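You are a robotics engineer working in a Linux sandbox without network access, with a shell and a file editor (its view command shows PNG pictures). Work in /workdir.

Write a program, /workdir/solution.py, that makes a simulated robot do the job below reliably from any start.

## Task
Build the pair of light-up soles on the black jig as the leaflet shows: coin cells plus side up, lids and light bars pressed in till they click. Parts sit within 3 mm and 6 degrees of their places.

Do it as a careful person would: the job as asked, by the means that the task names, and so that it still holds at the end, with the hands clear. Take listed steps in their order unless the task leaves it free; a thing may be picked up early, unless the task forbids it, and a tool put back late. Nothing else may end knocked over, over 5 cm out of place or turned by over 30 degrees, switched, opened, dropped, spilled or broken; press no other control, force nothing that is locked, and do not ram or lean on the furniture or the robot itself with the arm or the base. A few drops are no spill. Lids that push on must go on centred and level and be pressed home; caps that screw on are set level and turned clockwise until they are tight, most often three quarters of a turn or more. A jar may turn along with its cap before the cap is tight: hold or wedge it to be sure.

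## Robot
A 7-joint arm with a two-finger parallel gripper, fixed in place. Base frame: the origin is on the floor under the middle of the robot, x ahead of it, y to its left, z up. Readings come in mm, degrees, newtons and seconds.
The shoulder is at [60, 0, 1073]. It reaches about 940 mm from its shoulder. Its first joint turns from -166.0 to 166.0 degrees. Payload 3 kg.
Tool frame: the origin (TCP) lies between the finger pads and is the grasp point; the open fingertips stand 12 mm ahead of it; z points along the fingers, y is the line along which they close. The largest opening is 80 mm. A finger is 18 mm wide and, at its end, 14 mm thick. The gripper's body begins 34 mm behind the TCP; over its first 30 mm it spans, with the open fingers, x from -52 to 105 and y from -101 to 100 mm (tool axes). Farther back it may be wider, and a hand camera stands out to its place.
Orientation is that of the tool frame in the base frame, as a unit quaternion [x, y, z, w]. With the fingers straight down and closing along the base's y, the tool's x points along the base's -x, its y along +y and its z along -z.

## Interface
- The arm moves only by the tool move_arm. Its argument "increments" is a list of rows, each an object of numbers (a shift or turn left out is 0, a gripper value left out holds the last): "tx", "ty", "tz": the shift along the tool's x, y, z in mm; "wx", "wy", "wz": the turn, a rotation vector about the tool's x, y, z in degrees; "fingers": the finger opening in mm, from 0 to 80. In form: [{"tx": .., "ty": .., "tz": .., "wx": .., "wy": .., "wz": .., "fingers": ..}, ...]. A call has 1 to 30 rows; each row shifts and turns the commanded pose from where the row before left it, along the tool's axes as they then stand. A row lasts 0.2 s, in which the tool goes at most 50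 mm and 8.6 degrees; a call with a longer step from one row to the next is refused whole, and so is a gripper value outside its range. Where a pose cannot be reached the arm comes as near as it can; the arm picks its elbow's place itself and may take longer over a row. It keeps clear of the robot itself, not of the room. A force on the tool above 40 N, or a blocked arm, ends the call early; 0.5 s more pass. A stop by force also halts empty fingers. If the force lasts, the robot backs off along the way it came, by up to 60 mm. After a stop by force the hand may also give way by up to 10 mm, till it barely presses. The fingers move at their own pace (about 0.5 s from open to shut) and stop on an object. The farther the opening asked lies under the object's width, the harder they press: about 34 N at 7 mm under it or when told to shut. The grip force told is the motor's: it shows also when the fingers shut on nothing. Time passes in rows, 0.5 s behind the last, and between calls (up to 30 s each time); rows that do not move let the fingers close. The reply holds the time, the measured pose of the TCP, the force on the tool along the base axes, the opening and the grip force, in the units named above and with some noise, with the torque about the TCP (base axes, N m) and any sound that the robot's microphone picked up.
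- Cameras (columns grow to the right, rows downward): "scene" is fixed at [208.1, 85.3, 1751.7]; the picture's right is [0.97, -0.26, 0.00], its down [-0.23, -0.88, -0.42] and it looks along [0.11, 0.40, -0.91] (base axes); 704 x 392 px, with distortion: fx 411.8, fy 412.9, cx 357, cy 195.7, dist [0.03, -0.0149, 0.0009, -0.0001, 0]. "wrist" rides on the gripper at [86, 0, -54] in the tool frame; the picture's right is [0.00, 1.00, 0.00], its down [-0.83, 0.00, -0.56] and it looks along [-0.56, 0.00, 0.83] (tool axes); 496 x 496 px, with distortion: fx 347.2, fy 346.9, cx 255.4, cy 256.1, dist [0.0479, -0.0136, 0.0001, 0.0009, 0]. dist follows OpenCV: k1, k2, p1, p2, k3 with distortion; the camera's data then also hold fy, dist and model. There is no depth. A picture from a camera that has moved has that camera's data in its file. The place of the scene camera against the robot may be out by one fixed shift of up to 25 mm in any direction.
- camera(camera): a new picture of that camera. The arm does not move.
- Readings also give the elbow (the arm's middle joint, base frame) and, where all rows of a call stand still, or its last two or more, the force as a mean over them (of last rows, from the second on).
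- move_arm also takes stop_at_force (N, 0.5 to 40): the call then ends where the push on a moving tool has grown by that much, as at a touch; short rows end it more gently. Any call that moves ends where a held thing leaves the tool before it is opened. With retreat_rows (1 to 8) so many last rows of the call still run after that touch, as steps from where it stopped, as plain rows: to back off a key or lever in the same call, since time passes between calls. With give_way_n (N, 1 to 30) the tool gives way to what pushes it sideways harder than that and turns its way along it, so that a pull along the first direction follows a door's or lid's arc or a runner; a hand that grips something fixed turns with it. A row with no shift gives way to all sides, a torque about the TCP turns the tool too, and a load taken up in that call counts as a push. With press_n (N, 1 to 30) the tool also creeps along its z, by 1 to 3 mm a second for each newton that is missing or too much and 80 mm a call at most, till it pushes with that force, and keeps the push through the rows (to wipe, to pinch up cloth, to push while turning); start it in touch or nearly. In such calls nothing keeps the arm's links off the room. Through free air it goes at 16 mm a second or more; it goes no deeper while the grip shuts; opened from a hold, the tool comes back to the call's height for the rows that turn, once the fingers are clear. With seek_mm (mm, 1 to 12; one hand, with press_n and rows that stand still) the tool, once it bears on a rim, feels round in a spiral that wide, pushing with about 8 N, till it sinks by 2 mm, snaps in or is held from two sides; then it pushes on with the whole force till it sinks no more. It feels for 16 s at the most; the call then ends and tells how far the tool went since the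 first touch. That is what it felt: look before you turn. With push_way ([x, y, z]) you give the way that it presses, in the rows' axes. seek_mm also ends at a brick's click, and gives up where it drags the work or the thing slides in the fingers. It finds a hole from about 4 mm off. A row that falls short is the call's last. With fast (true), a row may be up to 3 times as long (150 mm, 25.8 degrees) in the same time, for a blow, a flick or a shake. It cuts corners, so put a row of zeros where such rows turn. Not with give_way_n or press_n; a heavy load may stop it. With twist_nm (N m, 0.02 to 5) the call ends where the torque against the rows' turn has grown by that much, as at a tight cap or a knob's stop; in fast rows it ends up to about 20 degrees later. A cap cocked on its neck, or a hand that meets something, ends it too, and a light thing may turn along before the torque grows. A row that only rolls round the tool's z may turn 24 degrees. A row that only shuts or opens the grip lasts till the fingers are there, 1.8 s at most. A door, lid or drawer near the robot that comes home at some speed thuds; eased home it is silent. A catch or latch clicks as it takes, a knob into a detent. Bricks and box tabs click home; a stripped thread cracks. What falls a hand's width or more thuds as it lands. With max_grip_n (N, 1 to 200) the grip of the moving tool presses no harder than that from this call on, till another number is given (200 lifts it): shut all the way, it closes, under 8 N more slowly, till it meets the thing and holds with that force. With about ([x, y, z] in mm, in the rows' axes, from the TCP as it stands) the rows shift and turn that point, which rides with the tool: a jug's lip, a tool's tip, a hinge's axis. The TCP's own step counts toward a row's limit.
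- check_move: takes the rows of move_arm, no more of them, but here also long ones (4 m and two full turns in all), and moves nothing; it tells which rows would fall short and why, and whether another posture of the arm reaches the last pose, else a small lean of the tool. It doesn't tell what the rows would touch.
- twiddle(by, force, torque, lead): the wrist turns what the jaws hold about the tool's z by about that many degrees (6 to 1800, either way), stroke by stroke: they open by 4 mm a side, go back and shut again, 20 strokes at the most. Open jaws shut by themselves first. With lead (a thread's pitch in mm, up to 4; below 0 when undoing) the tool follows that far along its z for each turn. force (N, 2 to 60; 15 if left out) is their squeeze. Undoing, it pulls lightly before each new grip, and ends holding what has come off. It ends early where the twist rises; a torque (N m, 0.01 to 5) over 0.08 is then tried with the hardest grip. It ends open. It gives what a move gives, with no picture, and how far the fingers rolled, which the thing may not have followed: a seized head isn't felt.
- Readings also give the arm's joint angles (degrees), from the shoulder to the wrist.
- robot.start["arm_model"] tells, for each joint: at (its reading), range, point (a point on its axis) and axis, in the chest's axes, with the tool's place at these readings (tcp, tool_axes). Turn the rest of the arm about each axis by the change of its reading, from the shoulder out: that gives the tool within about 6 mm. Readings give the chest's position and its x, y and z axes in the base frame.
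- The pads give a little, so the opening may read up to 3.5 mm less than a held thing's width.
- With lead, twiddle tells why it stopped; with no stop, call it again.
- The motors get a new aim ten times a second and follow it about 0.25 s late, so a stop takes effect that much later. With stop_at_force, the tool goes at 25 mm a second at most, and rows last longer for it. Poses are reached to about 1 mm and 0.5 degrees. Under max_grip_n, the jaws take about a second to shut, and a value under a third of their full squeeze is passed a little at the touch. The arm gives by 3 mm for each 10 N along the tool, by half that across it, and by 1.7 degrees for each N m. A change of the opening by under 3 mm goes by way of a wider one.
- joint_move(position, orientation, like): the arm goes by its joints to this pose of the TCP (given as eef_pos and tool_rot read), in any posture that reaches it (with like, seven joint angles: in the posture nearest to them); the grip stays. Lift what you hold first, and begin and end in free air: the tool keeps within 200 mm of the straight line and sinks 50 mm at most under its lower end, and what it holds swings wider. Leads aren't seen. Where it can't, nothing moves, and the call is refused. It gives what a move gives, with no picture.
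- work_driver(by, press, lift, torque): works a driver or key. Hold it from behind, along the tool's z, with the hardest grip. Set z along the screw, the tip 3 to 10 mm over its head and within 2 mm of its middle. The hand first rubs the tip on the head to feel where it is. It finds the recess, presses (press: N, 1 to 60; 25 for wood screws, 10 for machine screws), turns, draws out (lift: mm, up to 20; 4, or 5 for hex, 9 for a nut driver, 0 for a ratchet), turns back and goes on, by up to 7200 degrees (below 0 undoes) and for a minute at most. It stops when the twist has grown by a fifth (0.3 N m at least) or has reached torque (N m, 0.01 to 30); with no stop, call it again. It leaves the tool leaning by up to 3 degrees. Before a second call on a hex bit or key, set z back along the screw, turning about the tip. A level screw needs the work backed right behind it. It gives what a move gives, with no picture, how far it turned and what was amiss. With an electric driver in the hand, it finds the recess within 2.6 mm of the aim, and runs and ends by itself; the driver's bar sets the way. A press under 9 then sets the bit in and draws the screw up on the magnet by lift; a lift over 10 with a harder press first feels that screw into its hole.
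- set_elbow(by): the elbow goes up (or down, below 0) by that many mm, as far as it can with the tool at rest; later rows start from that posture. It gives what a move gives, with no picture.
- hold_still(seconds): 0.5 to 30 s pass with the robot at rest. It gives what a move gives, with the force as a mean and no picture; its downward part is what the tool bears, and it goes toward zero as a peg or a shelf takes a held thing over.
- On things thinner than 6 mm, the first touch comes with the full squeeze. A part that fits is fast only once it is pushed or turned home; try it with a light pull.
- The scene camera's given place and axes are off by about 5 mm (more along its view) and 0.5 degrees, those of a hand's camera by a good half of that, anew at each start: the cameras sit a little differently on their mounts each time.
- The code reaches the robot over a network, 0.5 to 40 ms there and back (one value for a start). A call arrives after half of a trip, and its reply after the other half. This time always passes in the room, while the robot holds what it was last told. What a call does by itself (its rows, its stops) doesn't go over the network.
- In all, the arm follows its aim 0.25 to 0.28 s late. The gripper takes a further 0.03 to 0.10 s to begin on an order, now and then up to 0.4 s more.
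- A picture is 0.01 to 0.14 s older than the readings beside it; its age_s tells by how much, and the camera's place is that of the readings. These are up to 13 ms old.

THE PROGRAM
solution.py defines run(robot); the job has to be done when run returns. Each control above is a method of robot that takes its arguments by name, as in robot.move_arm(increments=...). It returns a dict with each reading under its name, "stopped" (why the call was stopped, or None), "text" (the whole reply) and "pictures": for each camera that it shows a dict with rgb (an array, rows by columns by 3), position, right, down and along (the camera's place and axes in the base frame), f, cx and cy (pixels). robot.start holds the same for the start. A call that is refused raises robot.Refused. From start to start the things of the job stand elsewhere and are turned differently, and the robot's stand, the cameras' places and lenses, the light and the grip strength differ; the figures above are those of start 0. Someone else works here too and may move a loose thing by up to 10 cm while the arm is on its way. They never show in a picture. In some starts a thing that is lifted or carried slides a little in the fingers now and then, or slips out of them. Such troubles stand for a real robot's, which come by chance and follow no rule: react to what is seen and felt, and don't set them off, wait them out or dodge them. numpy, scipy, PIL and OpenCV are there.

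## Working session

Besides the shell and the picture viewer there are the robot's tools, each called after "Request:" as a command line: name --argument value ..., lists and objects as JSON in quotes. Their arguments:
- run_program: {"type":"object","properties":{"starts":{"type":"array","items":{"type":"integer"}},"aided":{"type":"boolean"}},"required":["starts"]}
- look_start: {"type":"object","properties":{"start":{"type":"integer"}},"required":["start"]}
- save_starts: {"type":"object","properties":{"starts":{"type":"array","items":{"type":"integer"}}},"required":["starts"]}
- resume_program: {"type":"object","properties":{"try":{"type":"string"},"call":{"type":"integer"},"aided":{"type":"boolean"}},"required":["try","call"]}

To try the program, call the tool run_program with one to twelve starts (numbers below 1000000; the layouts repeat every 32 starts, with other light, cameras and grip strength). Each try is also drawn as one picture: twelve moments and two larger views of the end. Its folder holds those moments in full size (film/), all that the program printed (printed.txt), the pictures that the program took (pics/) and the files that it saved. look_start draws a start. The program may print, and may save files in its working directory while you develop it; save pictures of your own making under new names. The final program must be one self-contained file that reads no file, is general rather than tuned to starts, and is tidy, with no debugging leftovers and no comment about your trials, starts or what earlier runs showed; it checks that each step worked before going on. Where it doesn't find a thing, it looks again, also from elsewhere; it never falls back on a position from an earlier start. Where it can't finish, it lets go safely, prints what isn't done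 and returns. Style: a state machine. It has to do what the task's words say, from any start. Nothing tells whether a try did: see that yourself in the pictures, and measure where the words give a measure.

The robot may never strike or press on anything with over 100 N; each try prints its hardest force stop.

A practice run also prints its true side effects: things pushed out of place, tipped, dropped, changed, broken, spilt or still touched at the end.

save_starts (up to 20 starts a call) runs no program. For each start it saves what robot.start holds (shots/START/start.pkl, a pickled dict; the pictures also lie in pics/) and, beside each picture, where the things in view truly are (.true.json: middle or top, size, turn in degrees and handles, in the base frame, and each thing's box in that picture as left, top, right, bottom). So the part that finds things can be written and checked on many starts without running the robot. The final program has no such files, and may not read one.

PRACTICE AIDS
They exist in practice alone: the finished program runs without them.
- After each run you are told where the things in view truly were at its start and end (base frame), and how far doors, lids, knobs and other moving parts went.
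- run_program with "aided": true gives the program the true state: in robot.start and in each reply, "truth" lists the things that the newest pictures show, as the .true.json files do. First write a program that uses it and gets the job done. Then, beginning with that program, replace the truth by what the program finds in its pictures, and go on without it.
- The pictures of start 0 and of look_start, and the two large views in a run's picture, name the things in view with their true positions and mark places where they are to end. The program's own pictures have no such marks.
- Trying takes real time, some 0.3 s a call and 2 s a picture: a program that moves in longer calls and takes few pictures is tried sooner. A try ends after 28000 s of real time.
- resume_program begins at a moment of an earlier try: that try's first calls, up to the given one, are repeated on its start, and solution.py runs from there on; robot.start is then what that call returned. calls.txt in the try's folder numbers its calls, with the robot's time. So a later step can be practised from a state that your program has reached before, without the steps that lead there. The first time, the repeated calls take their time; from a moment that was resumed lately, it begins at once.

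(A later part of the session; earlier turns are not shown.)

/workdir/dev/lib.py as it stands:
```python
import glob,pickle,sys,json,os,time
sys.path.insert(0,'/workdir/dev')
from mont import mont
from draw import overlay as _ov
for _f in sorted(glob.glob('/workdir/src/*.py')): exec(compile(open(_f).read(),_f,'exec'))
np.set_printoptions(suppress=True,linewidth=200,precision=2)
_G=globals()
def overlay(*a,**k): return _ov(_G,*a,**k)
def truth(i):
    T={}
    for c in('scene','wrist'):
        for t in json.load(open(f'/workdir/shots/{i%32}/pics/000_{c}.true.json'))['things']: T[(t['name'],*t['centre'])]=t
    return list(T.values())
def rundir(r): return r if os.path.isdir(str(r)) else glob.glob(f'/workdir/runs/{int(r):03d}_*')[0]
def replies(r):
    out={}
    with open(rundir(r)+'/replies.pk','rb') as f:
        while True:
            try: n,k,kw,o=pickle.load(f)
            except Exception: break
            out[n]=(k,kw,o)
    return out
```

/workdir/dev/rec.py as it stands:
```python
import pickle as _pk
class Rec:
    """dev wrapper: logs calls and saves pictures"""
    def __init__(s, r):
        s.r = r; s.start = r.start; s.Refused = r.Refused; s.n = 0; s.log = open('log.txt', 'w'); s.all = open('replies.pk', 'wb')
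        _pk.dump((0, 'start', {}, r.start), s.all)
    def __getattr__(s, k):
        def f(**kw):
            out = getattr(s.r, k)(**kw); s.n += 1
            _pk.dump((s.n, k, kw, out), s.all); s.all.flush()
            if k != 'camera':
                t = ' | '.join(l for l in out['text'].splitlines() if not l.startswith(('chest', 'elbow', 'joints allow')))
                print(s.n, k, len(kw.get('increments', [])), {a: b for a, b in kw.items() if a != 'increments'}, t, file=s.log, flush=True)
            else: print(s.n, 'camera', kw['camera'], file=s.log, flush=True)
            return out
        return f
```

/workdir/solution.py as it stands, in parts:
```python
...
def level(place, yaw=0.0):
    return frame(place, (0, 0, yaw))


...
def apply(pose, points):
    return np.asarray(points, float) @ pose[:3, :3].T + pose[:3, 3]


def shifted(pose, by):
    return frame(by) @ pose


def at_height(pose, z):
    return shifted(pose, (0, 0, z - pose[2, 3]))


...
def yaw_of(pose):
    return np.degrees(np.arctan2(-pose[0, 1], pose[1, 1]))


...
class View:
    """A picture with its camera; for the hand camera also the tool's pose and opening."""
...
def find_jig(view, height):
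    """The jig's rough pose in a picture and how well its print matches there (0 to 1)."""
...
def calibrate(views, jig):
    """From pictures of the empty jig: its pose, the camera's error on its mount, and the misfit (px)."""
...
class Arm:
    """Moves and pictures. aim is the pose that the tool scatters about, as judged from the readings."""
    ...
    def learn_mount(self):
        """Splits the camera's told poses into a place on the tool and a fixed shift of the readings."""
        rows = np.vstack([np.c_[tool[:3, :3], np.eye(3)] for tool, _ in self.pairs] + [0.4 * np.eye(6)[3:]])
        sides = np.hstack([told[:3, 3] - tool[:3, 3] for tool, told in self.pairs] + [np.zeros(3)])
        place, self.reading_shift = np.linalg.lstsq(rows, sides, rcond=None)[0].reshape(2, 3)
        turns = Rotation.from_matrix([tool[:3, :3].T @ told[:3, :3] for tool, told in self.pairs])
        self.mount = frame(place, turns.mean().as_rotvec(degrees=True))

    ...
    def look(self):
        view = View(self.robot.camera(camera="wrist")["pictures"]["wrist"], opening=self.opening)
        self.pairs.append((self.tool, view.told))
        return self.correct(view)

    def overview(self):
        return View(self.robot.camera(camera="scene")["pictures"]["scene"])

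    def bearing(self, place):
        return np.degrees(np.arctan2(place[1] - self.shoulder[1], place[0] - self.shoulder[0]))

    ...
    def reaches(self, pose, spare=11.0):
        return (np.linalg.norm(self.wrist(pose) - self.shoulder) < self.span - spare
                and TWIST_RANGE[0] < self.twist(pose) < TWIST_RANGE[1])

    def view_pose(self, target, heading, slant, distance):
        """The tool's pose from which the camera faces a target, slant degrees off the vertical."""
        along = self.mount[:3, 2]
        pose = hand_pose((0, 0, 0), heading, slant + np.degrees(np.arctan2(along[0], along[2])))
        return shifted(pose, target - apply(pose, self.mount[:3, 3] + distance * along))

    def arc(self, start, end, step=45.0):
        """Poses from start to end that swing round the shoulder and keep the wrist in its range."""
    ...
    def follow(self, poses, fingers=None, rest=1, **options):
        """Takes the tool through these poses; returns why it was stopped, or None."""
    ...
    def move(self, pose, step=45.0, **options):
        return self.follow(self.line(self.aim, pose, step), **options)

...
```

View /workdir/start0/pics/000_scene.png

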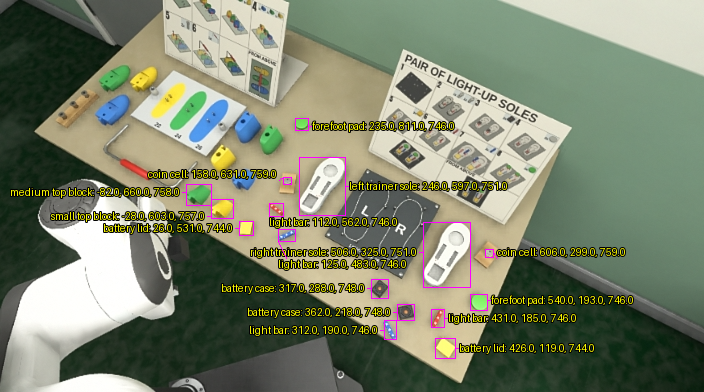

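```bash
cd /workdir && ls runs/006_start0 runs/006_start0/pics runs/011_start0 pics; cat dev/draw.py dev/mont.py; python - <<'E'
import sys; sys.path.insert(0,'dev')
from lib import *
for t in truth(0): print({k:v for k,v in t.items() if k!='box'})
E
```

```text
pics:
a.png
b.png
c.png
d.png
e.png
sheet0.png
sheet1.png
sheet2.png
sheet3.png

runs/006_start0:
cal.pk
calls.txt
film
film.png
log.txt
pics
printed.txt
replies.pk
solution.py

runs/006_start0/pics:
000_scene.json
000_scene.png
000_wrist.json
000_wrist.png
003_wrist.json
003_wrist.png
006_wrist.json
006_wrist.png
008_wrist.json
008_wrist.png
011_wrist.json
011_wrist.png
013_wrist.json
013_wrist.png
015_wrist.json
015_wrist.png
018_wrist.json
018_wrist.png
020_wrist.json
020_wrist.png
023_wrist.json
023_wrist.png
025_wrist.json
025_wrist.png
027_wrist.json
027_wrist.png
030_wrist.json
030_wrist.png
032_wrist.json
032_wrist.png
034_wrist.json
034_wrist.png
035_scene.json
035_scene.png
037_wrist.json
037_wrist.png
040_wrist.json
040_wrist.png
043_wrist.json
043_wrist.png

runs/011_start0:
cal.pk
calls.txt
film
film.png
log.txt
pics
printed.txt
replies.pk
solution.py
steps.txt
import numpy as np, cv2
def overlay(L,v,items,half=55,S=4,gamma=.8,found=True,shades=()):
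    ap=L['apply']; c=v.project(ap(items[0][1],items[0][0].points).mean(0)).round().astype(int)
    im=np.pad(v.rgb,((half,half),(half,half),(0,0)))
    c=np.clip(c,0,v.size-1)
    im=im[c[1]:c[1]+2*half,c[0]:c[0]+2*half]; im=cv2.resize((255*(im/255)**gamma).astype(np.uint8)[...,::-1],None,fx=S,fy=S,interpolation=cv2.INTER_CUBIC).copy()
    for sh,p in items:
        se=sh.visible(p,v,shades)
        if not se.any(): continue
        P=ap(p,sh.points[se]); q=v.project(P)
        for a in q: cv2.circle(im,tuple(((a-c+half+.5)*S-.5).round().astype(int).tolist()),1,(255,0,255),-1)
        if found:
            e,n,st=L['find_edges'](v,P,sh.tangents[se]@p[:3,:3].T,2)
            for a in e[st>6]: cv2.circle(im,tuple(((a-c+half+.5)*S-.5).round().astype(int).tolist()),0,(255,255,0),-1)
    return im[::-1,::-1]
import sys,pickle,cv2,numpy as np
def load(f):
    if f.endswith('.pkl'):
        d=pickle.load(open(f,'rb')); return list(d['pictures'].values())[-1]['rgb'][...,::-1].copy()
    return cv2.imread(f)
def mont(ims,cols):
    h=max(i.shape[0] for i in ims); w=max(i.shape[1] for i in ims)
    ims=[np.pad(i if i.ndim==3 else np.dstack([i]*3),((0,h-i.shape[0]),(0,w-i.shape[1]),(0,0))) for i in ims]
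    while len(ims)%cols: ims.append(np.zeros_like(ims[0]))
    return np.vstack([np.hstack(ims[i:i+cols]) for i in range(0,len(ims),cols)])
if __name__=='__main__':
    out,cols,scale,rot=sys.argv[1],int(sys.argv[2]),float(sys.argv[3]),int(sys.argv[4])
    ims=[cv2.resize(load(f),None,fx=scale,fy=scale,interpolation=cv2.INTER_CUBIC if scale>=1 else cv2.INTER_AREA) for f in sys.argv[5:]]
    if rot: ims=[i[::-1,::-1] for i in ims]
    cv2.imwrite(out,mont(ims,cols))
{'name': 'left trainer sole', 'centre': [246.0, 597.0, 751.0], 'size': [72.0, 181.0, 22.0], 'yaw': -44.0, 'tilt': 0, 'foot_top_z': [740.0, 762.0]}
{'name': 'battery case', 'centre': [362.0, 218.0, 748.0], 'size': [29.0, 35.0, 16.0], 'yaw': 87.0, 'tilt': 0, 'foot_top_z': [740.0, 755.0]}
{'name': 'coin cell', 'centre': [158.0, 631.0, 759.0], 'size': [20.0, 20.0, 3.0], 'yaw': -20.0, 'tilt': 0, 'foot_top_z': [757.0, 760.0]}
{'name': 'forefoot pad', 'centre': [235.0, 811.0, 746.0], 'size': [38.0, 38.0, 12.0], 'yaw': -134.0, 'tilt': 0, 'foot_top_z': [740.0, 752.0]}
{'name': 'right trainer sole', 'centre': [506.0, 325.0, 751.0], 'size': [72.0, 181.0, 22.0], 'yaw': -50.0, 'tilt': 0, 'foot_top_z': [740.0, 762.0]}
{'name': 'battery case', 'centre': [317.0, 288.0, 748.0], 'size': [29.0, 35.0, 16.0], 'yaw': 125.0, 'tilt': 0, 'foot_top_z': [740.0, 755.0]}
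{'name': 'coin cell', 'centre': [606.0, 299.0, 759.0], 'size': [20.0, 20.0, 3.0], 'yaw': -59.0, 'tilt': 0, 'foot_top_z': [757.0, 760.0]}
{'name': 'forefoot pad', 'centre': [540.0, 193.0, 746.0], 'size': [38.0, 38.0, 12.0], 'yaw': -95.0, 'tilt': 0, 'foot_top_z': [740.0, 752.0]}
{'name': 'light bar', 'centre': [112.0, 562.0, 746.0], 'size': [9.0, 44.0, 13.0], 'yaw': -144.0, 'tilt': 0, 'foot_top_z': [740.0, 753.0]}
{'name': 'light bar', 'centre': [125.0, 483.0, 746.0], 'size': [9.0, 44.0, 13.0], 'yaw': 100.0, 'tilt': 0, 'foot_top_z': [740.0, 753.0]}
{'name': 'battery lid', 'centre': [26.0, 531.0, 744.0], 'size': [29.0, 35.0, 9.0], 'yaw': -19.0, 'tilt': 0, 'foot_top_z': [740.0, 749.0]}
{'name': 'light bar', 'centre': [431.0, 185.0, 746.0], 'size': [9.0, 44.0, 13.0], 'yaw': -47.0, 'tilt': 0, 'foot_top_z': [740.0, 753.0]}
{'name': 'light bar', 'centre': [312.0, 190.0, 746.0], 'size': [9.0, 44.0, 13.0], 'yaw': -167.0, 'tilt': 0, 'foot_top_z': [740.0, 753.0]}
{'name': 'battery lid', 'centre': [426.0, 119.0, 744.0], 'size': [29.0, 35.0, 9.0], 'yaw': -143.0, 'tilt': 0, 'foot_top_z': [740.0, 749.0]}
{'name': 'small top block', 'centre': [-28.0, 603.0, 757.0], 'size': [44.0, 51.0, 33.0], 'yaw': -42.0, 'tilt': 0, 'foot_top_z': [740.0, 773.0]}
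{'name': 'medium top block', 'centre': [-82.0, 660.0, 758.0], 'size': [48.0, 55.0, 36.0], 'yaw': -47.0, 'tilt': 0, 'foot_top_z': [740.0, 776.0]}
```

```bash
cd /workdir && P=runs/006_start0/pics; python dev/mont.py pics/a.png 4 0.8 1 $P/003_wrist.png $P/023_wrist.png $P/025_wrist.png $P/027_wrist.png $P/030_wrist.png $P/032_wrist.png $P/034_wrist.png $P/037_wrist.png; P=runs/006_start12/pics; python dev/mont.py pics/b.png 4 0.8 1 $(ls $P/*_wrist.png | sed -n '2p;10,16p')
```

```text
(no output)
```

View /workdir/pics/a.png

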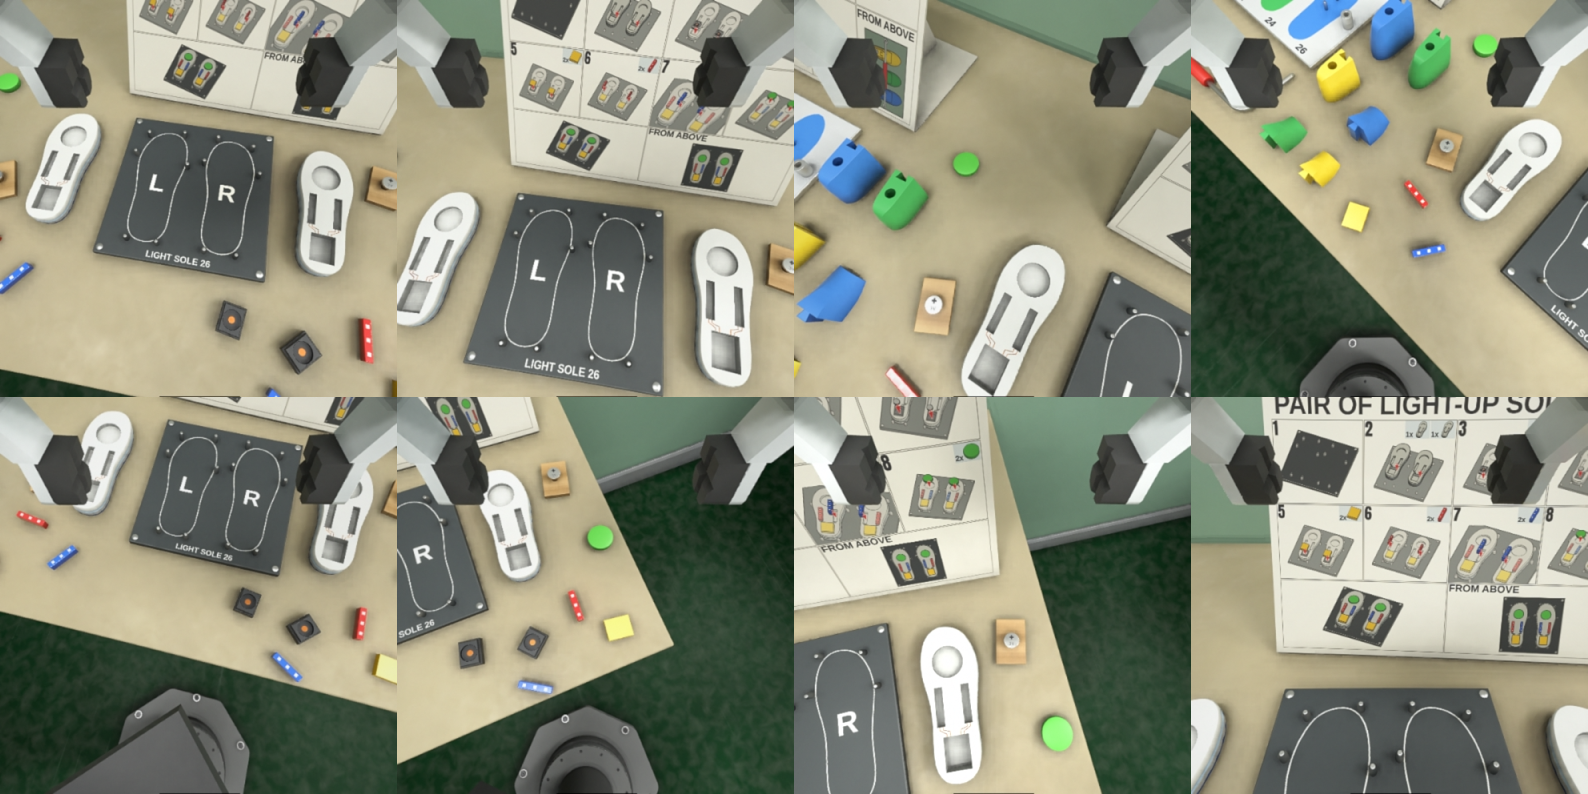

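View /workdir/pics/b.png

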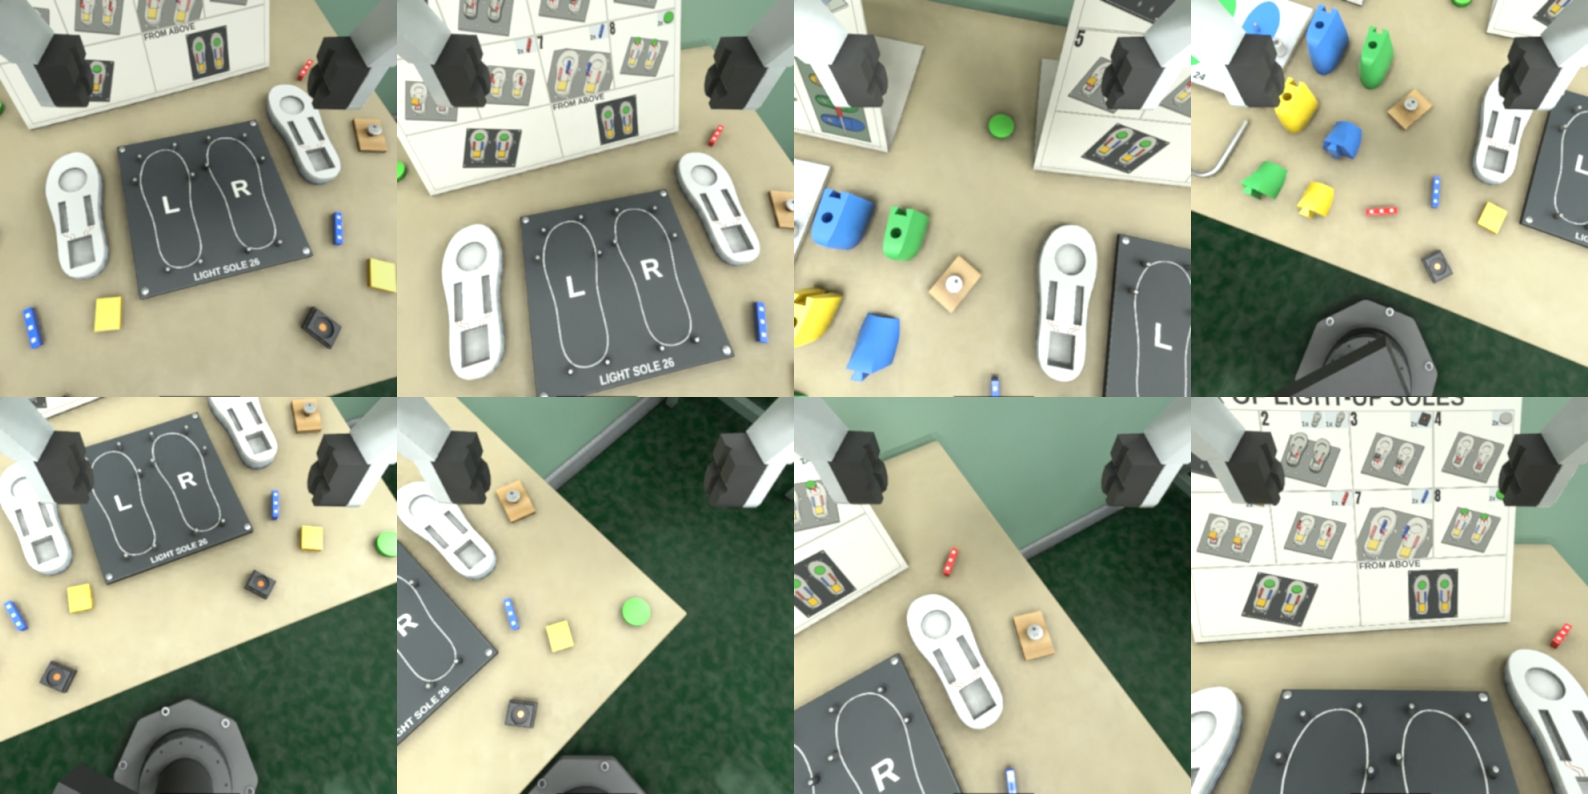

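```bash
cd /workdir && ls runs/011_start0/film; python - <<'E'
import cv2,glob
for f in sorted(glob.glob('runs/011_start0/film/*'))[:3]: print(f,cv2.imread(f).shape)
E
python dev/mont.py pics/a.png 3 0.8 0 $(ls runs/011_start0/film/* | sed -n '5,10p')
cat > dev/x1.py <<'E'
def run(robot):
    robot = Rec(robot)
    arm = Arm(robot)
    arm.move(at_height(arm.tool, 1090))
    found = [find_jig(View(p), 750) for p in robot.start['pictures'].values()]
    jig, s = max(found, key=lambda a: a[1])
    if s < .4:
        t = arm.aim; arm.follow(arm.arc(t, level(arm.shoulder, -55) @ level(-arm.shoulder) @ t)); jig, s = find_jig(arm.overview(), 750)
    def shot(target, rel, slant, dist):
        while True:
            p = arm.view_pose(target, arm.bearing(target) + rel, slant, dist)
            if arm.reaches(p, 20) or slant > 60: break
            slant += 3
        arm.follow(arm.arc(arm.aim, p), rest=1); return arm.look()
    v = shot(jig[:3, 3], 0, 25, 420); jig, s = find_jig(v, 750); c = jig[:3, 3]
    for x, y in [(0, 130), (-290, 130), (-290, -130), (0, -150), (290, -130), (290, 130)]:
        shot(apply(jig, (x, y, 0)), 0, 10, 380)
    vs = [v] + [shot(c, *a) for a in [(0,10,250),(-85,34,220),(-40,50,190),(0,40,170),(45,50,190),(90,34,220),(125,12,250)]]
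    arm.learn_mount()
    jig, arm.mount_error, mis = calibrate(vs, shifted(jig, arm.reading_shift)); jig = shifted(jig, -arm.reading_shift)
    print('jig', jig[:3, 3].round(2), round(yaw_of(jig), 2), 'mis', round(mis, 3))
    _pk.dump((jig, arm.mount, arm.mount_error, arm.reading_shift), open('cal.pk', 'wb'))
E
cat src/*.py dev/rec.py dev/x1.py > solution.py
```

```text
00_0s.png
01_20s.png
02_41s.png
03_61s.png
04_79s.png
05_98s.png
06_116s.png
07_136s.png
08_162s.png
09_192s.png
10_226s.png
11_257s.png
runs/011_start0/film/00_0s.png (400, 640, 3)
runs/011_start0/film/01_20s.png (400, 640, 3)
runs/011_start0/film/02_41s.png (400, 640, 3)
```

View /workdir/pics/a.png

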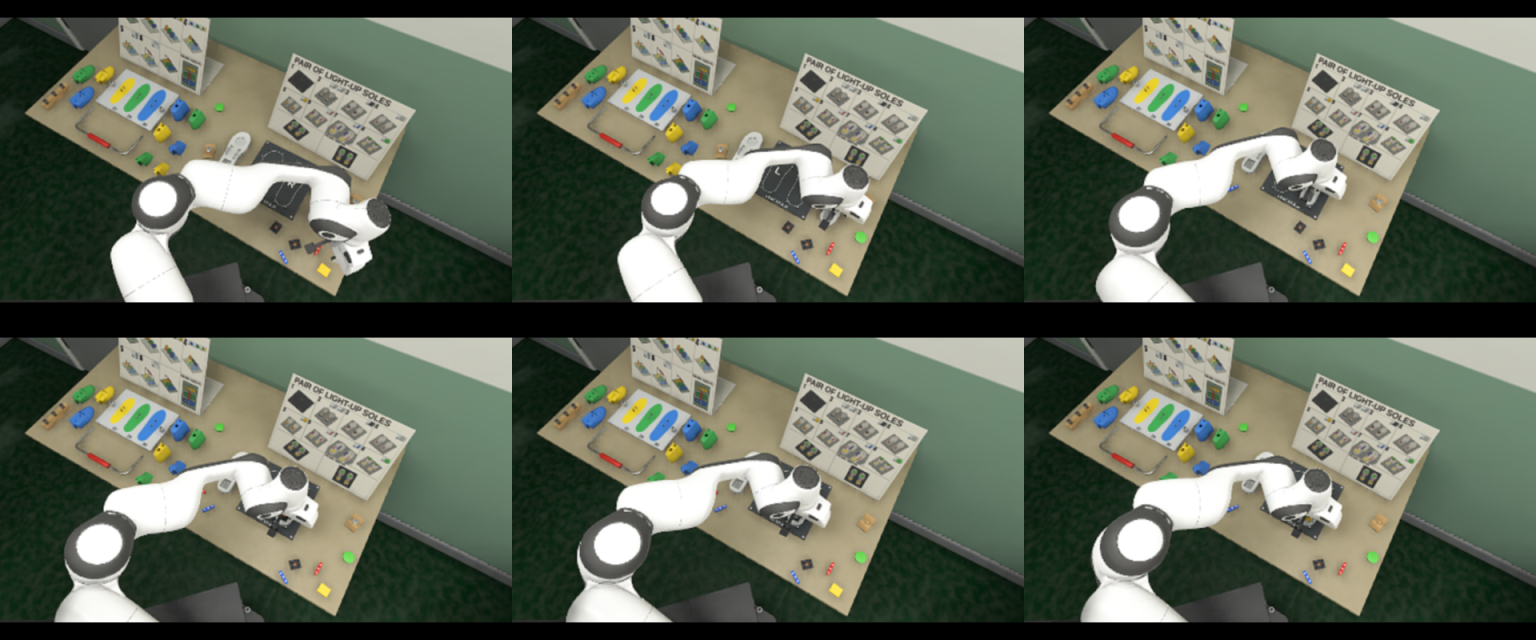

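Request:
run_program --starts '[33,34,35,36,37,39,40,43,44,45,51,55]'

```text
start 33: the program ran to its end; ended at 35 s after 29 calls; force stops 0; side effects: none; picture: runs/012_start33/film.png
truly, at the start (base frame, mm): left trainer sole middle [391.0, 717.0, 751.0], turned 121.0 degrees; battery case middle [232.0, 728.0, 748.0], turned -17.0 degrees; coin cell middle [300.0, 772.0, 759.0], turned -54.0 degrees; forefoot pad middle [134.0, 658.0, 746.0], turned -37.0 degrees; right trainer sole middle [641.0, 438.0, 751.0], turned -47.0 degrees; battery case middle [512.0, 317.0, 748.0], turned -25.0 degrees; coin cell middle [750.0, 421.0, 759.0], turned -38.0 degrees; forefoot pad middle [662.0, 341.0, 746.0], turned 70.0 degrees; light bar middle [314.0, 504.0, 746.0], turned -152.0 degrees; light bar middle [450.0, 373.0, 746.0], turned 127.0 degrees; battery lid middle [229.0, 647.0, 744.0], turned 148.0 degrees; light bar middle [589.0, 267.0, 746.0], turned 34.0 degrees; light bar middle [406.0, 419.0, 746.0], turned 130.0 degrees; battery lid middle [540.0, 228.0, 744.0], turned 169.0 degrees
truly, at the end (base frame, mm): left trainer sole middle [391.0, 717.0, 751.0], turned 121.0 degrees; battery case middle [232.0, 728.0, 748.0], turned -17.0 degrees; coin cell middle [300.0, 772.0, 759.0], turned -54.0 degrees; forefoot pad middle [134.0, 658.0, 746.0], turned -37.0 degrees; right trainer sole middle [641.0, 438.0, 751.0], turned -47.0 degrees; battery case middle [512.0, 317.0, 748.0], turned -25.0 degrees; coin cell middle [750.0, 421.0, 759.0], turned -38.0 degrees; forefoot pad middle [662.0, 341.0, 746.0], turned 70.0 degrees; light bar middle [314.0, 504.0, 746.0], turned -152.0 degrees; light bar middle [450.0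, 373.0, 746.0], turned 127.0 degrees; battery lid middle [229.0, 647.0, 744.0], turned 148.0 degrees; light bar middle [589.0, 267.0, 746.0], turned 34.0 degrees; light bar middle [406.0, 419.0, 746.0], turned 130.0 degrees; battery lid middle [540.0, 228.0, 744.0], turned 169.0 degrees; light-up sole leaflet middle [683.0, 726.0, 873.0], turned -44.0 degrees; parts board middle [300.0, 772.0, 748.0], turned -54.0 degrees
jig [484.68 562.39 750.45] -44.99 mis 0.082

start 34: the program ran to its end; ended at 36 s after 29 calls; force stops 0; side effects: none; picture: runs/012_start34/film.png
truly, at the start (base frame, mm): left trainer sole middle [278.0, 757.0, 751.0], turned -36.0 degrees; battery case middle [205.0, 565.0, 748.0], turned 64.0 degrees; coin cell middle [193.0, 834.0, 759.0], turned -14.0 degrees; forefoot pad middle [249.0, 501.0, 746.0], turned 130.0 degrees; right trainer sole middle [559.0, 526.0, 751.0], turned -49.0 degrees; battery case middle [423.0, 411.0, 748.0], turned 64.0 degrees; coin cell middle [670.0, 486.0, 759.0], turned -44.0 degrees; forefoot pad middle [607.0, 421.0, 746.0], turned 63.0 degrees; light bar middle [132.0, 642.0, 746.0], turned -173.0 degrees; light bar middle [332.0, 430.0, 746.0], turned 173.0 degrees; battery lid middle [87.0, 724.0, 744.0], turned -67.0 degrees; light bar middle [465.0, 372.0, 746.0], turned 108.0 degrees; light bar middle [540.0, 368.0, 746.0], turned -146.0 degrees; battery lid middle [493.0, 309.0, 744.0], turned 159.0 degrees
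truly, at the end (base frame, mm): left trainer sole middle [278.0, 757.0, 751.0], turned -36.0 degrees; battery case middle [205.0, 565.0, 748.0], turned 64.0 degrees; coin cell middle [193.0, 834.0, 759.0], turned -14.0 degrees; forefoot pad middle [249.0, 501.0, 746.0], turned 130.0 degrees; right trainer sole middle [559.0, 526.0, 751.0], turned -49.0 degrees; battery case middle [423.0, 411.0, 748.0], turned 64.0 degrees; coin cell middle [670.0, 486.0, 759.0], turned -44.0 degrees; forefoot pad middle [607.0, 421.0, 746.0], turned 63.0 degrees; light bar middle [132.0, 642.0, 746.0], turned -173.0 degrees; light bar middle [332.0, 430.0, 746.0], turned 173.0 degrees; battery lid middle [87.0, 724.0, 744.0], turned -67.0 degrees; light bar middle [465.0, 372.0, 746.0], turned 108.0 degrees; light bar middle [540.0, 368.0, 746.0], turned -146.0 degrees; battery lid middle [493.0, 309.0, 744.0], turned 159.0 degrees; light-up sole leaflet middle [616.0, 764.0, 873.0], turned -46.0 degrees; parts board middle [193.0, 834.0, 748.0], turned -14.0 degrees
jig [413.92 633.05 750.57] -45.02 mis 0.075

start 35: the program ran to its end; ended at 34 s after 29 calls; force stops 0; side effects: none; picture: runs/012_start35/film.png
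truly, at the start (base frame, mm): left trainer sole middle [325.0, 742.0, 751.0], turned -44.0 degrees; battery case middle [276.0, 467.0, 748.0], turned -27.0 degrees; coin cell middle [239.0, 773.0, 759.0], turned -66.0 degrees; forefoot pad middle [110.0, 694.0, 746.0], turned -49.0 degrees; right trainer sole middle [600.0, 503.0, 751.0], turned -27.0 degrees; battery case middle [542.0, 369.0, 748.0], turned 81.0 degrees; coin cell middle [693.0, 441.0, 759.0], turned -49.0 degrees; forefoot pad middle [467.0, 400.0, 746.0], turned 150.0 degrees; light bar middle [242.0, 653.0, 746.0], turned 59.0 degrees; light bar middle [274.0, 552.0, 746.0], turned 76.0 degrees; battery lid middle [358.0, 468.0, 744.0], turned -104.0 degrees; light bar middle [596.0, 335.0, 746.0], turned -45.0 degrees; light bar middle [470.0, 315.0, 746.0], turned 129.0 degrees; battery lid middle [388.0, 362.0, 744.0], turned 73.0 degrees
truly, at the end (base frame, mm): left trainer sole middle [325.0, 742.0, 751.0], turned -44.0 degrees; battery case middle [276.0, 467.0, 748.0], turned -27.0 degrees; coin cell middle [239.0, 773.0, 759.0], turned -66.0 degrees; forefoot pad middle [110.0, 694.0, 746.0], turned -49.0 degrees; right trainer sole middle [600.0, 503.0, 751.0], turned -27.0 degrees; battery case middle [542.0, 369.0, 748.0], turned 81.0 degrees; coin cell middle [693.0, 441.0, 759.0], turned -49.0 degrees; forefoot pad middle [467.0, 400.0, 746.0], turned 150.0 degrees; light bar middle [242.0, 653.0, 746.0], turned 59.0 degrees; light bar middle [274.0, 552.0, 746.0], turned 76.0 degrees; battery lid middle [358.0, 468.0, 744.0], turned -104.0 degrees; light bar middle [596.0, 335.0, 746.0], turned -45.0 degrees; light bar middle [470.0, 315.0, 746.0], turned 129.0 degrees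; battery lid middle [388.0, 362.0, 744.0], turned 73.0 degrees; light-up sole leaflet middle [623.0, 846.0, 873.0], turned -50.0 degrees; parts board middle [239.0, 773.0, 748.0], turned -66.0 degrees
jig [449.39 598.07 750.17] -44.97 mis 0.073

start 36: the program ran to its end; ended at 34 s after 29 calls; force stops 0; side effects: none; picture: runs/012_start36/film.png
truly, at the start (base frame, mm): left trainer sole middle [559.0, 272.0, 751.0], turned 70.0 degrees; battery case middle [449.0, 99.0, 748.0], turned 99.0 degrees; coin cell middle [731.0, 300.0, 759.0], turned -79.0 degrees; forefoot pad middle [691.0, 417.0, 746.0], turned 95.0 degrees; right trainer sole middle [716.0, -71.0, 751.0], turned 81.0 degrees; battery case middle [515.0, -123.0, 748.0], turned 170.0 degrees; coin cell middle [614.0, -170.0, 759.0], turned -67.0 degrees; forefoot pad middle [864.0, -137.0, 746.0], turned 134.0 degrees; light bar middle [465.0, 411.0, 746.0], turned -173.0 degrees; light bar middle [505.0, 387.0, 746.0], turned 168.0 degrees; battery lid middle [623.0, 426.0, 744.0], turned -74.0 degrees; light bar middle [421.0, 156.0, 746.0], turned 42.0 degrees; light bar middle [439.0, -114.0, 746.0], turned -3.0 degrees; battery lid middle [439.0, -8.0, 744.0], turned 6.0 degrees; parts board middle [614.0, -170.0, 748.0], turned -67.0 degrees
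truly, at the end (base frame, mm): left trainer sole middle [559.0, 272.0, 751.0], turned 70.0 degrees; battery case middle [449.0, 99.0, 748.0], turned 99.0 degrees; coin cell middle [731.0, 300.0, 759.0], turned -79.0 degrees; forefoot pad middle [691.0, 417.0, 746.0], turned 95.0 degrees; right trainer sole middle [716.0, -71.0, 751.0], turned 81.0 degrees; battery case middle [515.0, -123.0, 748.0], turned 170.0 degrees; coin cell middle [614.0, -170.0, 759.0], turned -67.0 degrees; forefoot pad middle [864.0, -137.0, 746.0], turned 134.0 degrees; light bar middle [465.0, 411.0, 746.0], turned -173.0 degrees; light bar middle [505.0, 387.0, 746.0], turned 168.0 degrees; battery lid middle [623.0, 426.0, 744.0], turned -74.0 degrees; light bar middle [421.0, 156.0, 746.0], turned 42.0 degrees; light bar middle [439.0, -114.0, 746.0], turned -3.0 degrees; parts board middle [731.0, 300.0, 748.0], turned -79.0 degrees; light-up sole leaflet middle [934.0, 167.0, 873.0], turned -90.0 degrees; parts board middle [614.0, -170.0, 748.0], turned -67.0 degrees
jig [640.56 105.2  750.25] -89.96 mis 0.077

start 37: the program ran to its end; ended at 35 s after 29 calls; force stops 0; side effects: none; picture: runs/012_start37/film.png
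truly, at the start (base frame, mm): left trainer sole middle [576.0, 371.0, 751.0], turned 89.0 degrees; battery case middle [428.0, 263.0, 748.0], turned 173.0 degrees; coin cell middle [739.0, 424.0, 759.0], turned -117.0 degrees; forefoot pad middle [455.0, 461.0, 746.0], turned 10.0 degrees; right trainer sole middle [678.0, 18.0, 751.0], turned -91.0 degrees; battery case middle [483.0, 10.0, 748.0], turned -156.0 degrees; coin cell middle [680.0, -59.0, 759.0], turned -83.0 degrees; forefoot pad middle [550.0, -64.0, 746.0], turned -125.0 degrees; light bar middle [550.0, 519.0, 746.0], turned -101.0 degrees; light bar middle [673.0, 514.0, 746.0], turned -54.0 degrees; battery lid middle [497.0, 151.0, 744.0], turned 112.0 degrees; light bar middle [485.0, 283.0, 746.0], turned -25.0 degrees; light bar middle [446.0, 179.0, 746.0], turned 154.0 degrees; battery lid middle [480.0, 80.0, 744.0], turned -127.0 degrees; small top block middle [456.0, 596.0, 757.0], turned -87.0 degrees; large top block middle [555.0, 596.0, 759.0], turned -88.0 degrees
truly, at the end (base frame, mm): left trainer sole middle [576.0, 371.0, 751.0], turned 89.0 degrees; battery case middle [428.0, 263.0, 748.0], turned 173.0 degrees; forefoot pad middle [455.0, 461.0, 746.0], turned 10.0 degrees; right trainer sole middle [678.0, 18.0, 751.0], turned -91.0 degrees; battery case middle [483.0, 10.0, 748.0], turned -156.0 degrees; coin cell middle [680.0, -59.0, 759.0], turned -83.0 degrees; forefoot pad middle [550.0, -64.0, 746.0], turned -125.0 degrees; light bar middle [550.0, 519.0, 746.0], turned -101.0 degrees; battery lid middle [497.0, 151.0, 744.0], turned 112.0 degrees; light bar middle [485.0, 283.0, 746.0], turned -25.0 degrees; light bar middle [446.0, 179.0, 746.0], turned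 154.0 degrees; battery lid middle [480.0, 80.0, 744.0], turned -127.0 degrees; light-up sole leaflet middle [920.0, 318.0, 873.0], turned -82.0 degrees; parts board middle [680.0, -59.0, 748.0], turned -83.0 degrees; medium heel part middle [685.0, 595.0, 770.0], turned -87.0 degrees; large top block middle [555.0, 596.0, 759.0], turned -88.0 degrees
jig [640.71 205.36 750.53] -89.87 mis 0.071

start 39: the program ran to its end; ended at 36 s after 29 calls; force stops 0; side effects: none; picture: runs/012_start39/film.png
truly, at the start (base frame, mm): left trainer sole middle [282.0, 672.0, 751.0], turned -42.0 degrees; battery case middle [152.0, 467.0, 748.0], turned 32.0 degrees; coin cell middle [245.0, 824.0, 759.0], turned -53.0 degrees; forefoot pad middle [179.0, 534.0, 746.0], turned -144.0 degrees; right trainer sole middle [520.0, 391.0, 751.0], turned -43.0 degrees; battery case middle [431.0, 301.0, 748.0], turned -145.0 degrees; coin cell middle [599.0, 342.0, 759.0], turned -33.0 degrees; forefoot pad middle [267.0, 329.0, 746.0], turned 26.0 degrees; light bar middle [133.0, 652.0, 746.0], turned -162.0 degrees; light bar middle [93.0, 688.0, 746.0], turned 158.0 degrees; battery lid middle [76.0, 599.0, 744.0], turned 83.0 degrees; light bar middle [453.0, 232.0, 746.0], turned -125.0 degrees; light bar middle [225.0, 430.0, 746.0], turned 175.0 degrees; battery lid middle [500.0, 261.0, 744.0], turned -149.0 degrees; parts board middle [599.0, 342.0, 748.0], turned -33.0 degrees
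truly, at the end (base frame, mm): left trainer sole middle [282.0, 672.0, 751.0], turned -42.0 degrees; battery case middle [152.0, 467.0, 748.0], turned 32.0 degrees; coin cell middle [245.0, 824.0, 759.0], turned -53.0 degrees; forefoot pad middle [179.0, 534.0, 746.0], turned -144.0 degrees; right trainer sole middle [520.0, 391.0, 751.0], turned -43.0 degrees; forefoot pad middle [267.0, 329.0, 746.0], turned 26.0 degrees; light bar middle [133.0, 652.0, 746.0], turned -162.0 degrees; light bar middle [93.0, 688.0, 746.0], turned 158.0 degrees; battery lid middle [76.0, 599.0, 744.0], turned 83.0 degrees; light bar middle [225.0, 430.0, 746.0], turned 175.0 degrees; light-up sole leaflet middle [570.0, 726.0, 873.0], turned -36.0 degrees; parts board middle [599.0, 342.0, 748.0], turned -33.0 degrees; parts board middle [245.0, 824.0, 748.0], turned -53.0 degrees; medium heel part middle [134.0, 834.0, 770.0], turned -42.0 degrees; large top block middle [42.0, 743.0, 759.0], turned -43.0 degrees
jig [378.86 527.3  750.08] -44.99 mis 0.069

start 40: the program ran to its end; ended at 35 s after 29 calls; force stops 0; side effects: none; picture: runs/012_start40/film.png
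truly, at the start (base frame, mm): left trainer sole middle [262.0, 602.0, 751.0], turned -41.0 degrees; battery case middle [176.0, 455.0, 748.0], turned -82.0 degrees; coin cell middle [141.0, 629.0, 759.0], turned -28.0 degrees; forefoot pad middle [34.0, 527.0, 746.0], turned -64.0 degrees; right trainer sole middle [508.0, 316.0, 751.0], turned -42.0 degrees; battery case middle [323.0, 283.0, 748.0], turned 11.0 degrees; coin cell middle [556.0, 242.0, 759.0], turned -66.0 degrees; forefoot pad middle [446.0, 178.0, 746.0], turned -107.0 degrees; light bar middle [221.0, 343.0, 746.0], turned 63.0 degrees; light bar middle [290.0, 755.0, 746.0], turned -25.0 degrees; battery lid middle [112.0, 480.0, 744.0], turned 35.0 degrees; light bar middle [299.0, 231.0, 746.0], turned -99.0 degrees; light bar middle [633.0, 336.0, 746.0], turned -87.0 degrees; battery lid middle [454.0, 98.0, 744.0], turned -116.0 degrees; parts board middle [556.0, 242.0, 748.0], turned -66.0 degrees
truly, at the end (base frame, mm): left trainer sole middle [262.0, 602.0, 751.0], turned -41.0 degrees; battery case middle [176.0, 455.0, 748.0], turned -82.0 degrees; coin cell middle [141.0, 629.0, 759.0], turned -28.0 degrees; forefoot pad middle [34.0, 527.0, 746.0], turned -64.0 degrees; right trainer sole middle [508.0, 316.0, 751.0], turned -42.0 degrees; battery case middle [323.0, 283.0, 748.0], turned 11.0 degrees; coin cell middle [556.0, 242.0, 759.0], turned -66.0 degrees; light bar middle [221.0, 343.0, 746.0], turned 63.0 degrees; light bar middle [290.0, 755.0, 746.0], turned -25.0 degrees; battery lid middle [112.0, 480.0, 744.0], turned 35.0 degrees; light bar middle [633.0, 336.0, 746.0], turned -87.0 degrees; light-up sole leaflet middle [569.0, 665.0, 873.0], turned -49.0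 degrees; parts board middle [556.0, 242.0, 748.0], turned -66.0 degrees; parts board middle [141.0, 629.0, 748.0], turned -28.0 degrees; medium heel part middle [134.0, 763.0, 770.0], turned -42.0 degrees; large top block middle [42.0, 673.0, 759.0], turned -43.0 degrees
jig [378.98 456.45 750.3 ] -45.15 mis 0.068

start 43: the program ran to its end; ended at 34 s after 29 calls; force stops 0; side effects: none; picture: runs/012_start43/film.png
truly, at the start (base frame, mm): left trainer sole middle [319.0, 665.0, 751.0], turned -41.0 degrees; battery case middle [139.0, 559.0, 748.0], turned -81.0 degrees; coin cell middle [198.0, 721.0, 759.0], turned -62.0 degrees; forefoot pad middle [172.0, 640.0, 746.0], turned -51.0 degrees; right trainer sole middle [599.0, 416.0, 751.0], turned -54.0 degrees; battery case middle [516.0, 221.0, 748.0], turned -34.0 degrees; coin cell middle [694.0, 365.0, 759.0], turned -53.0 degrees; forefoot pad middle [479.0, 327.0, 746.0], turned -32.0 degrees; light bar middle [332.0, 800.0, 746.0], turned 1.0 degrees; light bar middle [215.0, 558.0, 746.0], turned -18.0 degrees; battery lid middle [380.0, 353.0, 744.0], turned -118.0 degrees; light bar middle [484.0, 176.0, 746.0], turned -112.0 degrees; light bar middle [259.0, 496.0, 746.0], turned 73.0 degrees; battery lid middle [406.0, 292.0, 744.0], turned 140.0 degrees; parts board middle [694.0, 365.0, 748.0], turned -53.0 degrees
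truly, at the end (base frame, mm): left trainer sole middle [319.0, 665.0, 751.0], turned -41.0 degrees; battery case middle [139.0, 559.0, 748.0], turned -81.0 degrees; coin cell middle [198.0, 721.0, 759.0], turned -62.0 degrees; forefoot pad middle [172.0, 640.0, 746.0], turned -51.0 degrees; right trainer sole middle [599.0, 416.0, 751.0], turned -54.0 degrees; battery case middle [516.0, 221.0, 748.0], turned -34.0 degrees; coin cell middle [694.0, 365.0, 759.0], turned -53.0 degrees; forefoot pad middle [479.0, 327.0, 746.0], turned -32.0 degrees; light bar middle [332.0, 800.0, 746.0], turned 1.0 degrees; light bar middle [215.0, 558.0, 746.0], turned -18.0 degrees; battery lid middle [380.0, 353.0, 744.0], turned -118.0 degrees; light bar middle [259.0, 496.0, 746.0], turned 73.0 degrees; battery lid middle [406.0, 292.0, 744.0], turned 140.0 degrees; light-up sole leaflet middle [607.0, 766.0, 873.0], turned -37.0 degrees; parts board middle [694.0, 365.0, 748.0], turned -53.0 degrees; parts board middle [198.0, 721.0, 748.0], turned -62.0 degrees
jig [449.5  527.42 750.35] -44.82 mis 0.076

start 44: the program ran to its end; ended at 34 s after 29 calls; force stops 0; side effects: none; picture: runs/012_start44/film.png
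truly, at the start (base frame, mm): left trainer sole middle [444.0, 416.0, 751.0], turned -42.0 degrees; battery case middle [264.0, 276.0, 748.0], turned -178.0 degrees; coin cell middle [335.0, 502.0, 759.0], turned -72.0 degrees; forefoot pad middle [508.0, 659.0, 746.0], turned -56.0 degrees; right trainer sole middle [728.0, 208.0, 751.0], turned -45.0 degrees; battery case middle [482.0, 83.0, 748.0], turned -6.0 degrees; coin cell middle [781.0, 115.0, 759.0], turned -62.0 degrees; forefoot pad middle [612.0, -64.0, 746.0], turned -135.0 degrees; light bar middle [228.0, 373.0, 746.0], turned 70.0 degrees; light bar middle [309.0, 367.0, 746.0], turned 149.0 degrees; battery lid middle [364.0, 302.0, 744.0], turned 126.0 degrees; light bar middle [859.0, 253.0, 746.0], turned -91.0 degrees; light bar middle [606.0, 106.0, 746.0], turned 111.0 degrees; battery lid middle [577.0, 39.0, 744.0], turned -73.0 degrees; large top block middle [219.0, 496.0, 759.0], turned -43.0 degrees; small top block middle [149.0, 426.0, 757.0], turned -42.0 degrees
truly, at the end (base frame, mm): left trainer sole middle [444.0, 416.0, 751.0], turned -42.0 degrees; coin cell middle [335.0, 502.0, 759.0], turned -72.0 degrees; forefoot pad middle [508.0, 659.0, 746.0], turned -56.0 degrees; right trainer sole middle [728.0, 208.0, 751.0], turned -45.0 degrees; battery case middle [482.0, 83.0, 748.0], turned -6.0 degrees; coin cell middle [781.0, 115.0, 759.0], turned -62.0 degrees; forefoot pad middle [612.0, -64.0, 746.0], turned -135.0 degrees; battery lid middle [364.0, 302.0, 744.0], turned 126.0 degrees; light bar middle [859.0, 253.0, 746.0], turned -91.0 degrees; light bar middle [606.0, 106.0, 746.0], turned 111.0 degrees; battery lid middle [577.0, 39.0, 744.0], turned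 -73.0 degrees; light-up sole leaflet middle [734.0, 519.0, 873.0], turned -39.0 degrees; parts board middle [781.0, 115.0, 748.0], turned -62.0 degrees; parts board middle [335.0, 502.0, 748.0], turned -72.0 degrees; medium heel part middle [311.0, 587.0, 770.0], turned -42.0 degrees; large top block middle [219.0, 496.0, 759.0], turned -43.0 degrees
jig [555.54 279.54 750.56] -44.98 mis 0.081

start 45: the program ran to its end; ended at 35 s after 29 calls; force stops 0; side effects: none; picture: runs/012_start45/film.png
truly, at the start (base frame, mm): left trainer sole middle [222.0, 695.0, 751.0], turned -37.0 degrees; battery case middle [256.0, 425.0, 748.0], turned 26.0 degrees; coin cell middle [148.0, 804.0, 759.0], turned -43.0 degrees; forefoot pad middle [51.0, 650.0, 746.0], turned -152.0 degrees; right trainer sole middle [489.0, 445.0, 751.0], turned -47.0 degrees; battery case middle [380.0, 281.0, 748.0], turned -113.0 degrees; coin cell middle [570.0, 402.0, 759.0], turned -46.0 degrees; forefoot pad middle [284.0, 355.0, 746.0], turned 88.0 degrees; light bar middle [130.0, 483.0, 746.0], turned -124.0 degrees; light bar middle [107.0, 615.0, 746.0], turned -102.0 degrees; battery lid middle [200.0, 478.0, 744.0], turned 33.0 degrees; light bar middle [674.0, 540.0, 746.0], turned -99.0 degrees; light bar middle [503.0, 545.0, 746.0], turned 146.0 degrees; battery lid middle [515.0, 347.0, 744.0], turned 24.0 degrees
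truly, at the end (base frame, mm): left trainer sole middle [222.0, 695.0, 751.0], turned -37.0 degrees; battery case middle [256.0, 425.0, 748.0], turned 26.0 degrees; coin cell middle [148.0, 804.0, 759.0], turned -43.0 degrees; forefoot pad middle [51.0, 650.0, 746.0], turned -152.0 degrees; right trainer sole middle [489.0, 445.0, 751.0], turned -47.0 degrees; battery case middle [380.0, 281.0, 748.0], turned -113.0 degrees; coin cell middle [570.0, 402.0, 759.0], turned -46.0 degrees; forefoot pad middle [284.0, 355.0, 746.0], turned 88.0 degrees; light bar middle [130.0, 483.0, 746.0], turned -124.0 degrees; light bar middle [107.0, 615.0, 746.0], turned -102.0 degrees; battery lid middle [200.0, 478.0, 744.0], turned 33.0 degrees; light bar middle [674.0, 540.0, 746.0], turned -99.0 degrees; light bar middle [503.0, 545.0, 746.0], turned 146.0 degrees; battery lid middle [515.0, 347.0, 744.0], turned 24.0 degrees; light-up sole leaflet middle [462.0, 820.0, 873.0], turned -51.0 degrees; parts board middle [570.0, 402.0, 748.0], turned -46.0 degrees
jig [343.18 562.75 750.25] -45.01 mis 0.071

start 51: the program ran to its end; ended at 34 s after 29 calls; force stops 0; side effects: none; picture: runs/012_start51/film.png
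truly, at the start (base frame, mm): left trainer sole middle [333.0, 592.0, 751.0], turned -41.0 degrees; battery case middle [332.0, 272.0, 748.0], turned -71.0 degrees; coin cell middle [249.0, 665.0, 759.0], turned -38.0 degrees; forefoot pad middle [178.0, 612.0, 746.0], turned 54.0 degrees; right trainer sole middle [594.0, 361.0, 751.0], turned 130.0 degrees; battery case middle [267.0, 420.0, 748.0], turned -9.0 degrees; coin cell middle [647.0, 256.0, 759.0], turned -35.0 degrees; forefoot pad middle [772.0, 484.0, 746.0], turned 15.0 degrees; light bar middle [298.0, 336.0, 746.0], turned 10.0 degrees; light bar middle [203.0, 568.0, 746.0], turned -29.0 degrees; battery lid middle [386.0, 210.0, 744.0], turned -82.0 degrees; light bar middle [556.0, 220.0, 746.0], turned -95.0 degrees; light bar middle [479.0, 215.0, 746.0], turned -79.0 degrees; battery lid middle [527.0, 116.0, 744.0], turned 120.0 degrees; parts board middle [647.0, 256.0, 748.0], turned -35.0 degrees
truly, at the end (base frame, mm): left trainer sole middle [333.0, 592.0, 751.0], turned -41.0 degrees; battery case middle [332.0, 272.0, 748.0], turned -71.0 degrees; coin cell middle [249.0, 665.0, 759.0], turned -38.0 degrees; forefoot pad middle [178.0, 612.0, 746.0], turned 54.0 degrees; right trainer sole middle [594.0, 361.0, 751.0], turned 130.0 degrees; battery case middle [267.0, 420.0, 748.0], turned -9.0 degrees; coin cell middle [647.0, 256.0, 759.0], turned -35.0 degrees; forefoot pad middle [772.0, 484.0, 746.0], turned 15.0 degrees; light bar middle [298.0, 336.0, 746.0], turned 10.0 degrees; light bar middle [203.0, 568.0, 746.0], turned -29.0 degrees; light bar middle [556.0, 220.0, 746.0], turned -95.0 degrees; light bar middle [479.0, 215.0, 746.0], turned -79.0 degrees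; battery lid middle [527.0, 116.0, 744.0], turned 120.0 degrees; light-up sole leaflet middle [550.0, 708.0, 873.0], turned -48.0 degrees; parts board middle [647.0, 256.0, 748.0], turned -35.0 degrees; parts board middle [249.0, 665.0, 748.0], turned -38.0 degrees
jig [449.96 456.62 750.21] -45.04 mis 0.072

start 55: the program ran to its end; ended at 34 s after 29 calls; force stops 0; side effects: none; picture: runs/012_start55/film.png
truly, at the start (base frame, mm): left trainer sole middle [232.0, 773.0, 751.0], turned -42.0 degrees; battery case middle [182.0, 576.0, 748.0], turned -148.0 degrees; coin cell middle [160.0, 848.0, 759.0], turned -66.0 degrees; forefoot pad middle [72.0, 805.0, 746.0], turned 4.0 degrees; right trainer sole middle [469.0, 489.0, 751.0], turned -43.0 degrees; battery case middle [471.0, 370.0, 748.0], turned 81.0 degrees; coin cell middle [635.0, 552.0, 759.0], turned -43.0 degrees; forefoot pad middle [398.0, 293.0, 746.0], turned -136.0 degrees; light bar middle [64.0, 653.0, 746.0], turned 155.0 degrees; light bar middle [85.0, 611.0, 746.0], turned 114.0 degrees; battery lid middle [123.0, 543.0, 744.0], turned 40.0 degrees; light bar middle [251.0, 454.0, 746.0], turned -176.0 degrees; light bar middle [306.0, 403.0, 746.0], turned 158.0 degrees; battery lid middle [218.0, 526.0, 744.0], turned -105.0 degrees; parts board middle [635.0, 552.0, 748.0], turned -43.0 degrees
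truly, at the end (base frame, mm): left trainer sole middle [232.0, 773.0, 751.0], turned -42.0 degrees; battery case middle [182.0, 576.0, 748.0], turned -148.0 degrees; coin cell middle [160.0, 848.0, 759.0], turned -66.0 degrees; forefoot pad middle [72.0, 805.0, 746.0], turned 4.0 degrees; right trainer sole middle [469.0, 489.0, 751.0], turned -43.0 degrees; battery case middle [471.0, 370.0, 748.0], turned 81.0 degrees; coin cell middle [635.0, 552.0, 759.0], turned -43.0 degrees; light bar middle [64.0, 653.0, 746.0], turned 155.0 degrees; light bar middle [85.0, 611.0, 746.0], turned 114.0 degrees; battery lid middle [123.0, 543.0, 744.0], turned 40.0 degrees; battery lid middle [218.0, 526.0, 744.0], turned -105.0 degrees; light-up sole leaflet middle [540.0, 822.0, 873.0], turned -42.0 degrees; parts board middle [160.0, 848.0, 748.0], turned -66.0 degrees; parts board middle [635.0, 552.0, 748.0], turned -43.0 degrees; medium heel part middle [99.0, 940.0, 770.0], turned -42.0 degrees; large top block middle [7.0, 849.0, 759.0], turned -43.0 degrees
jig [343.42 633.65 750.21] -45.0 mis 0.08
```

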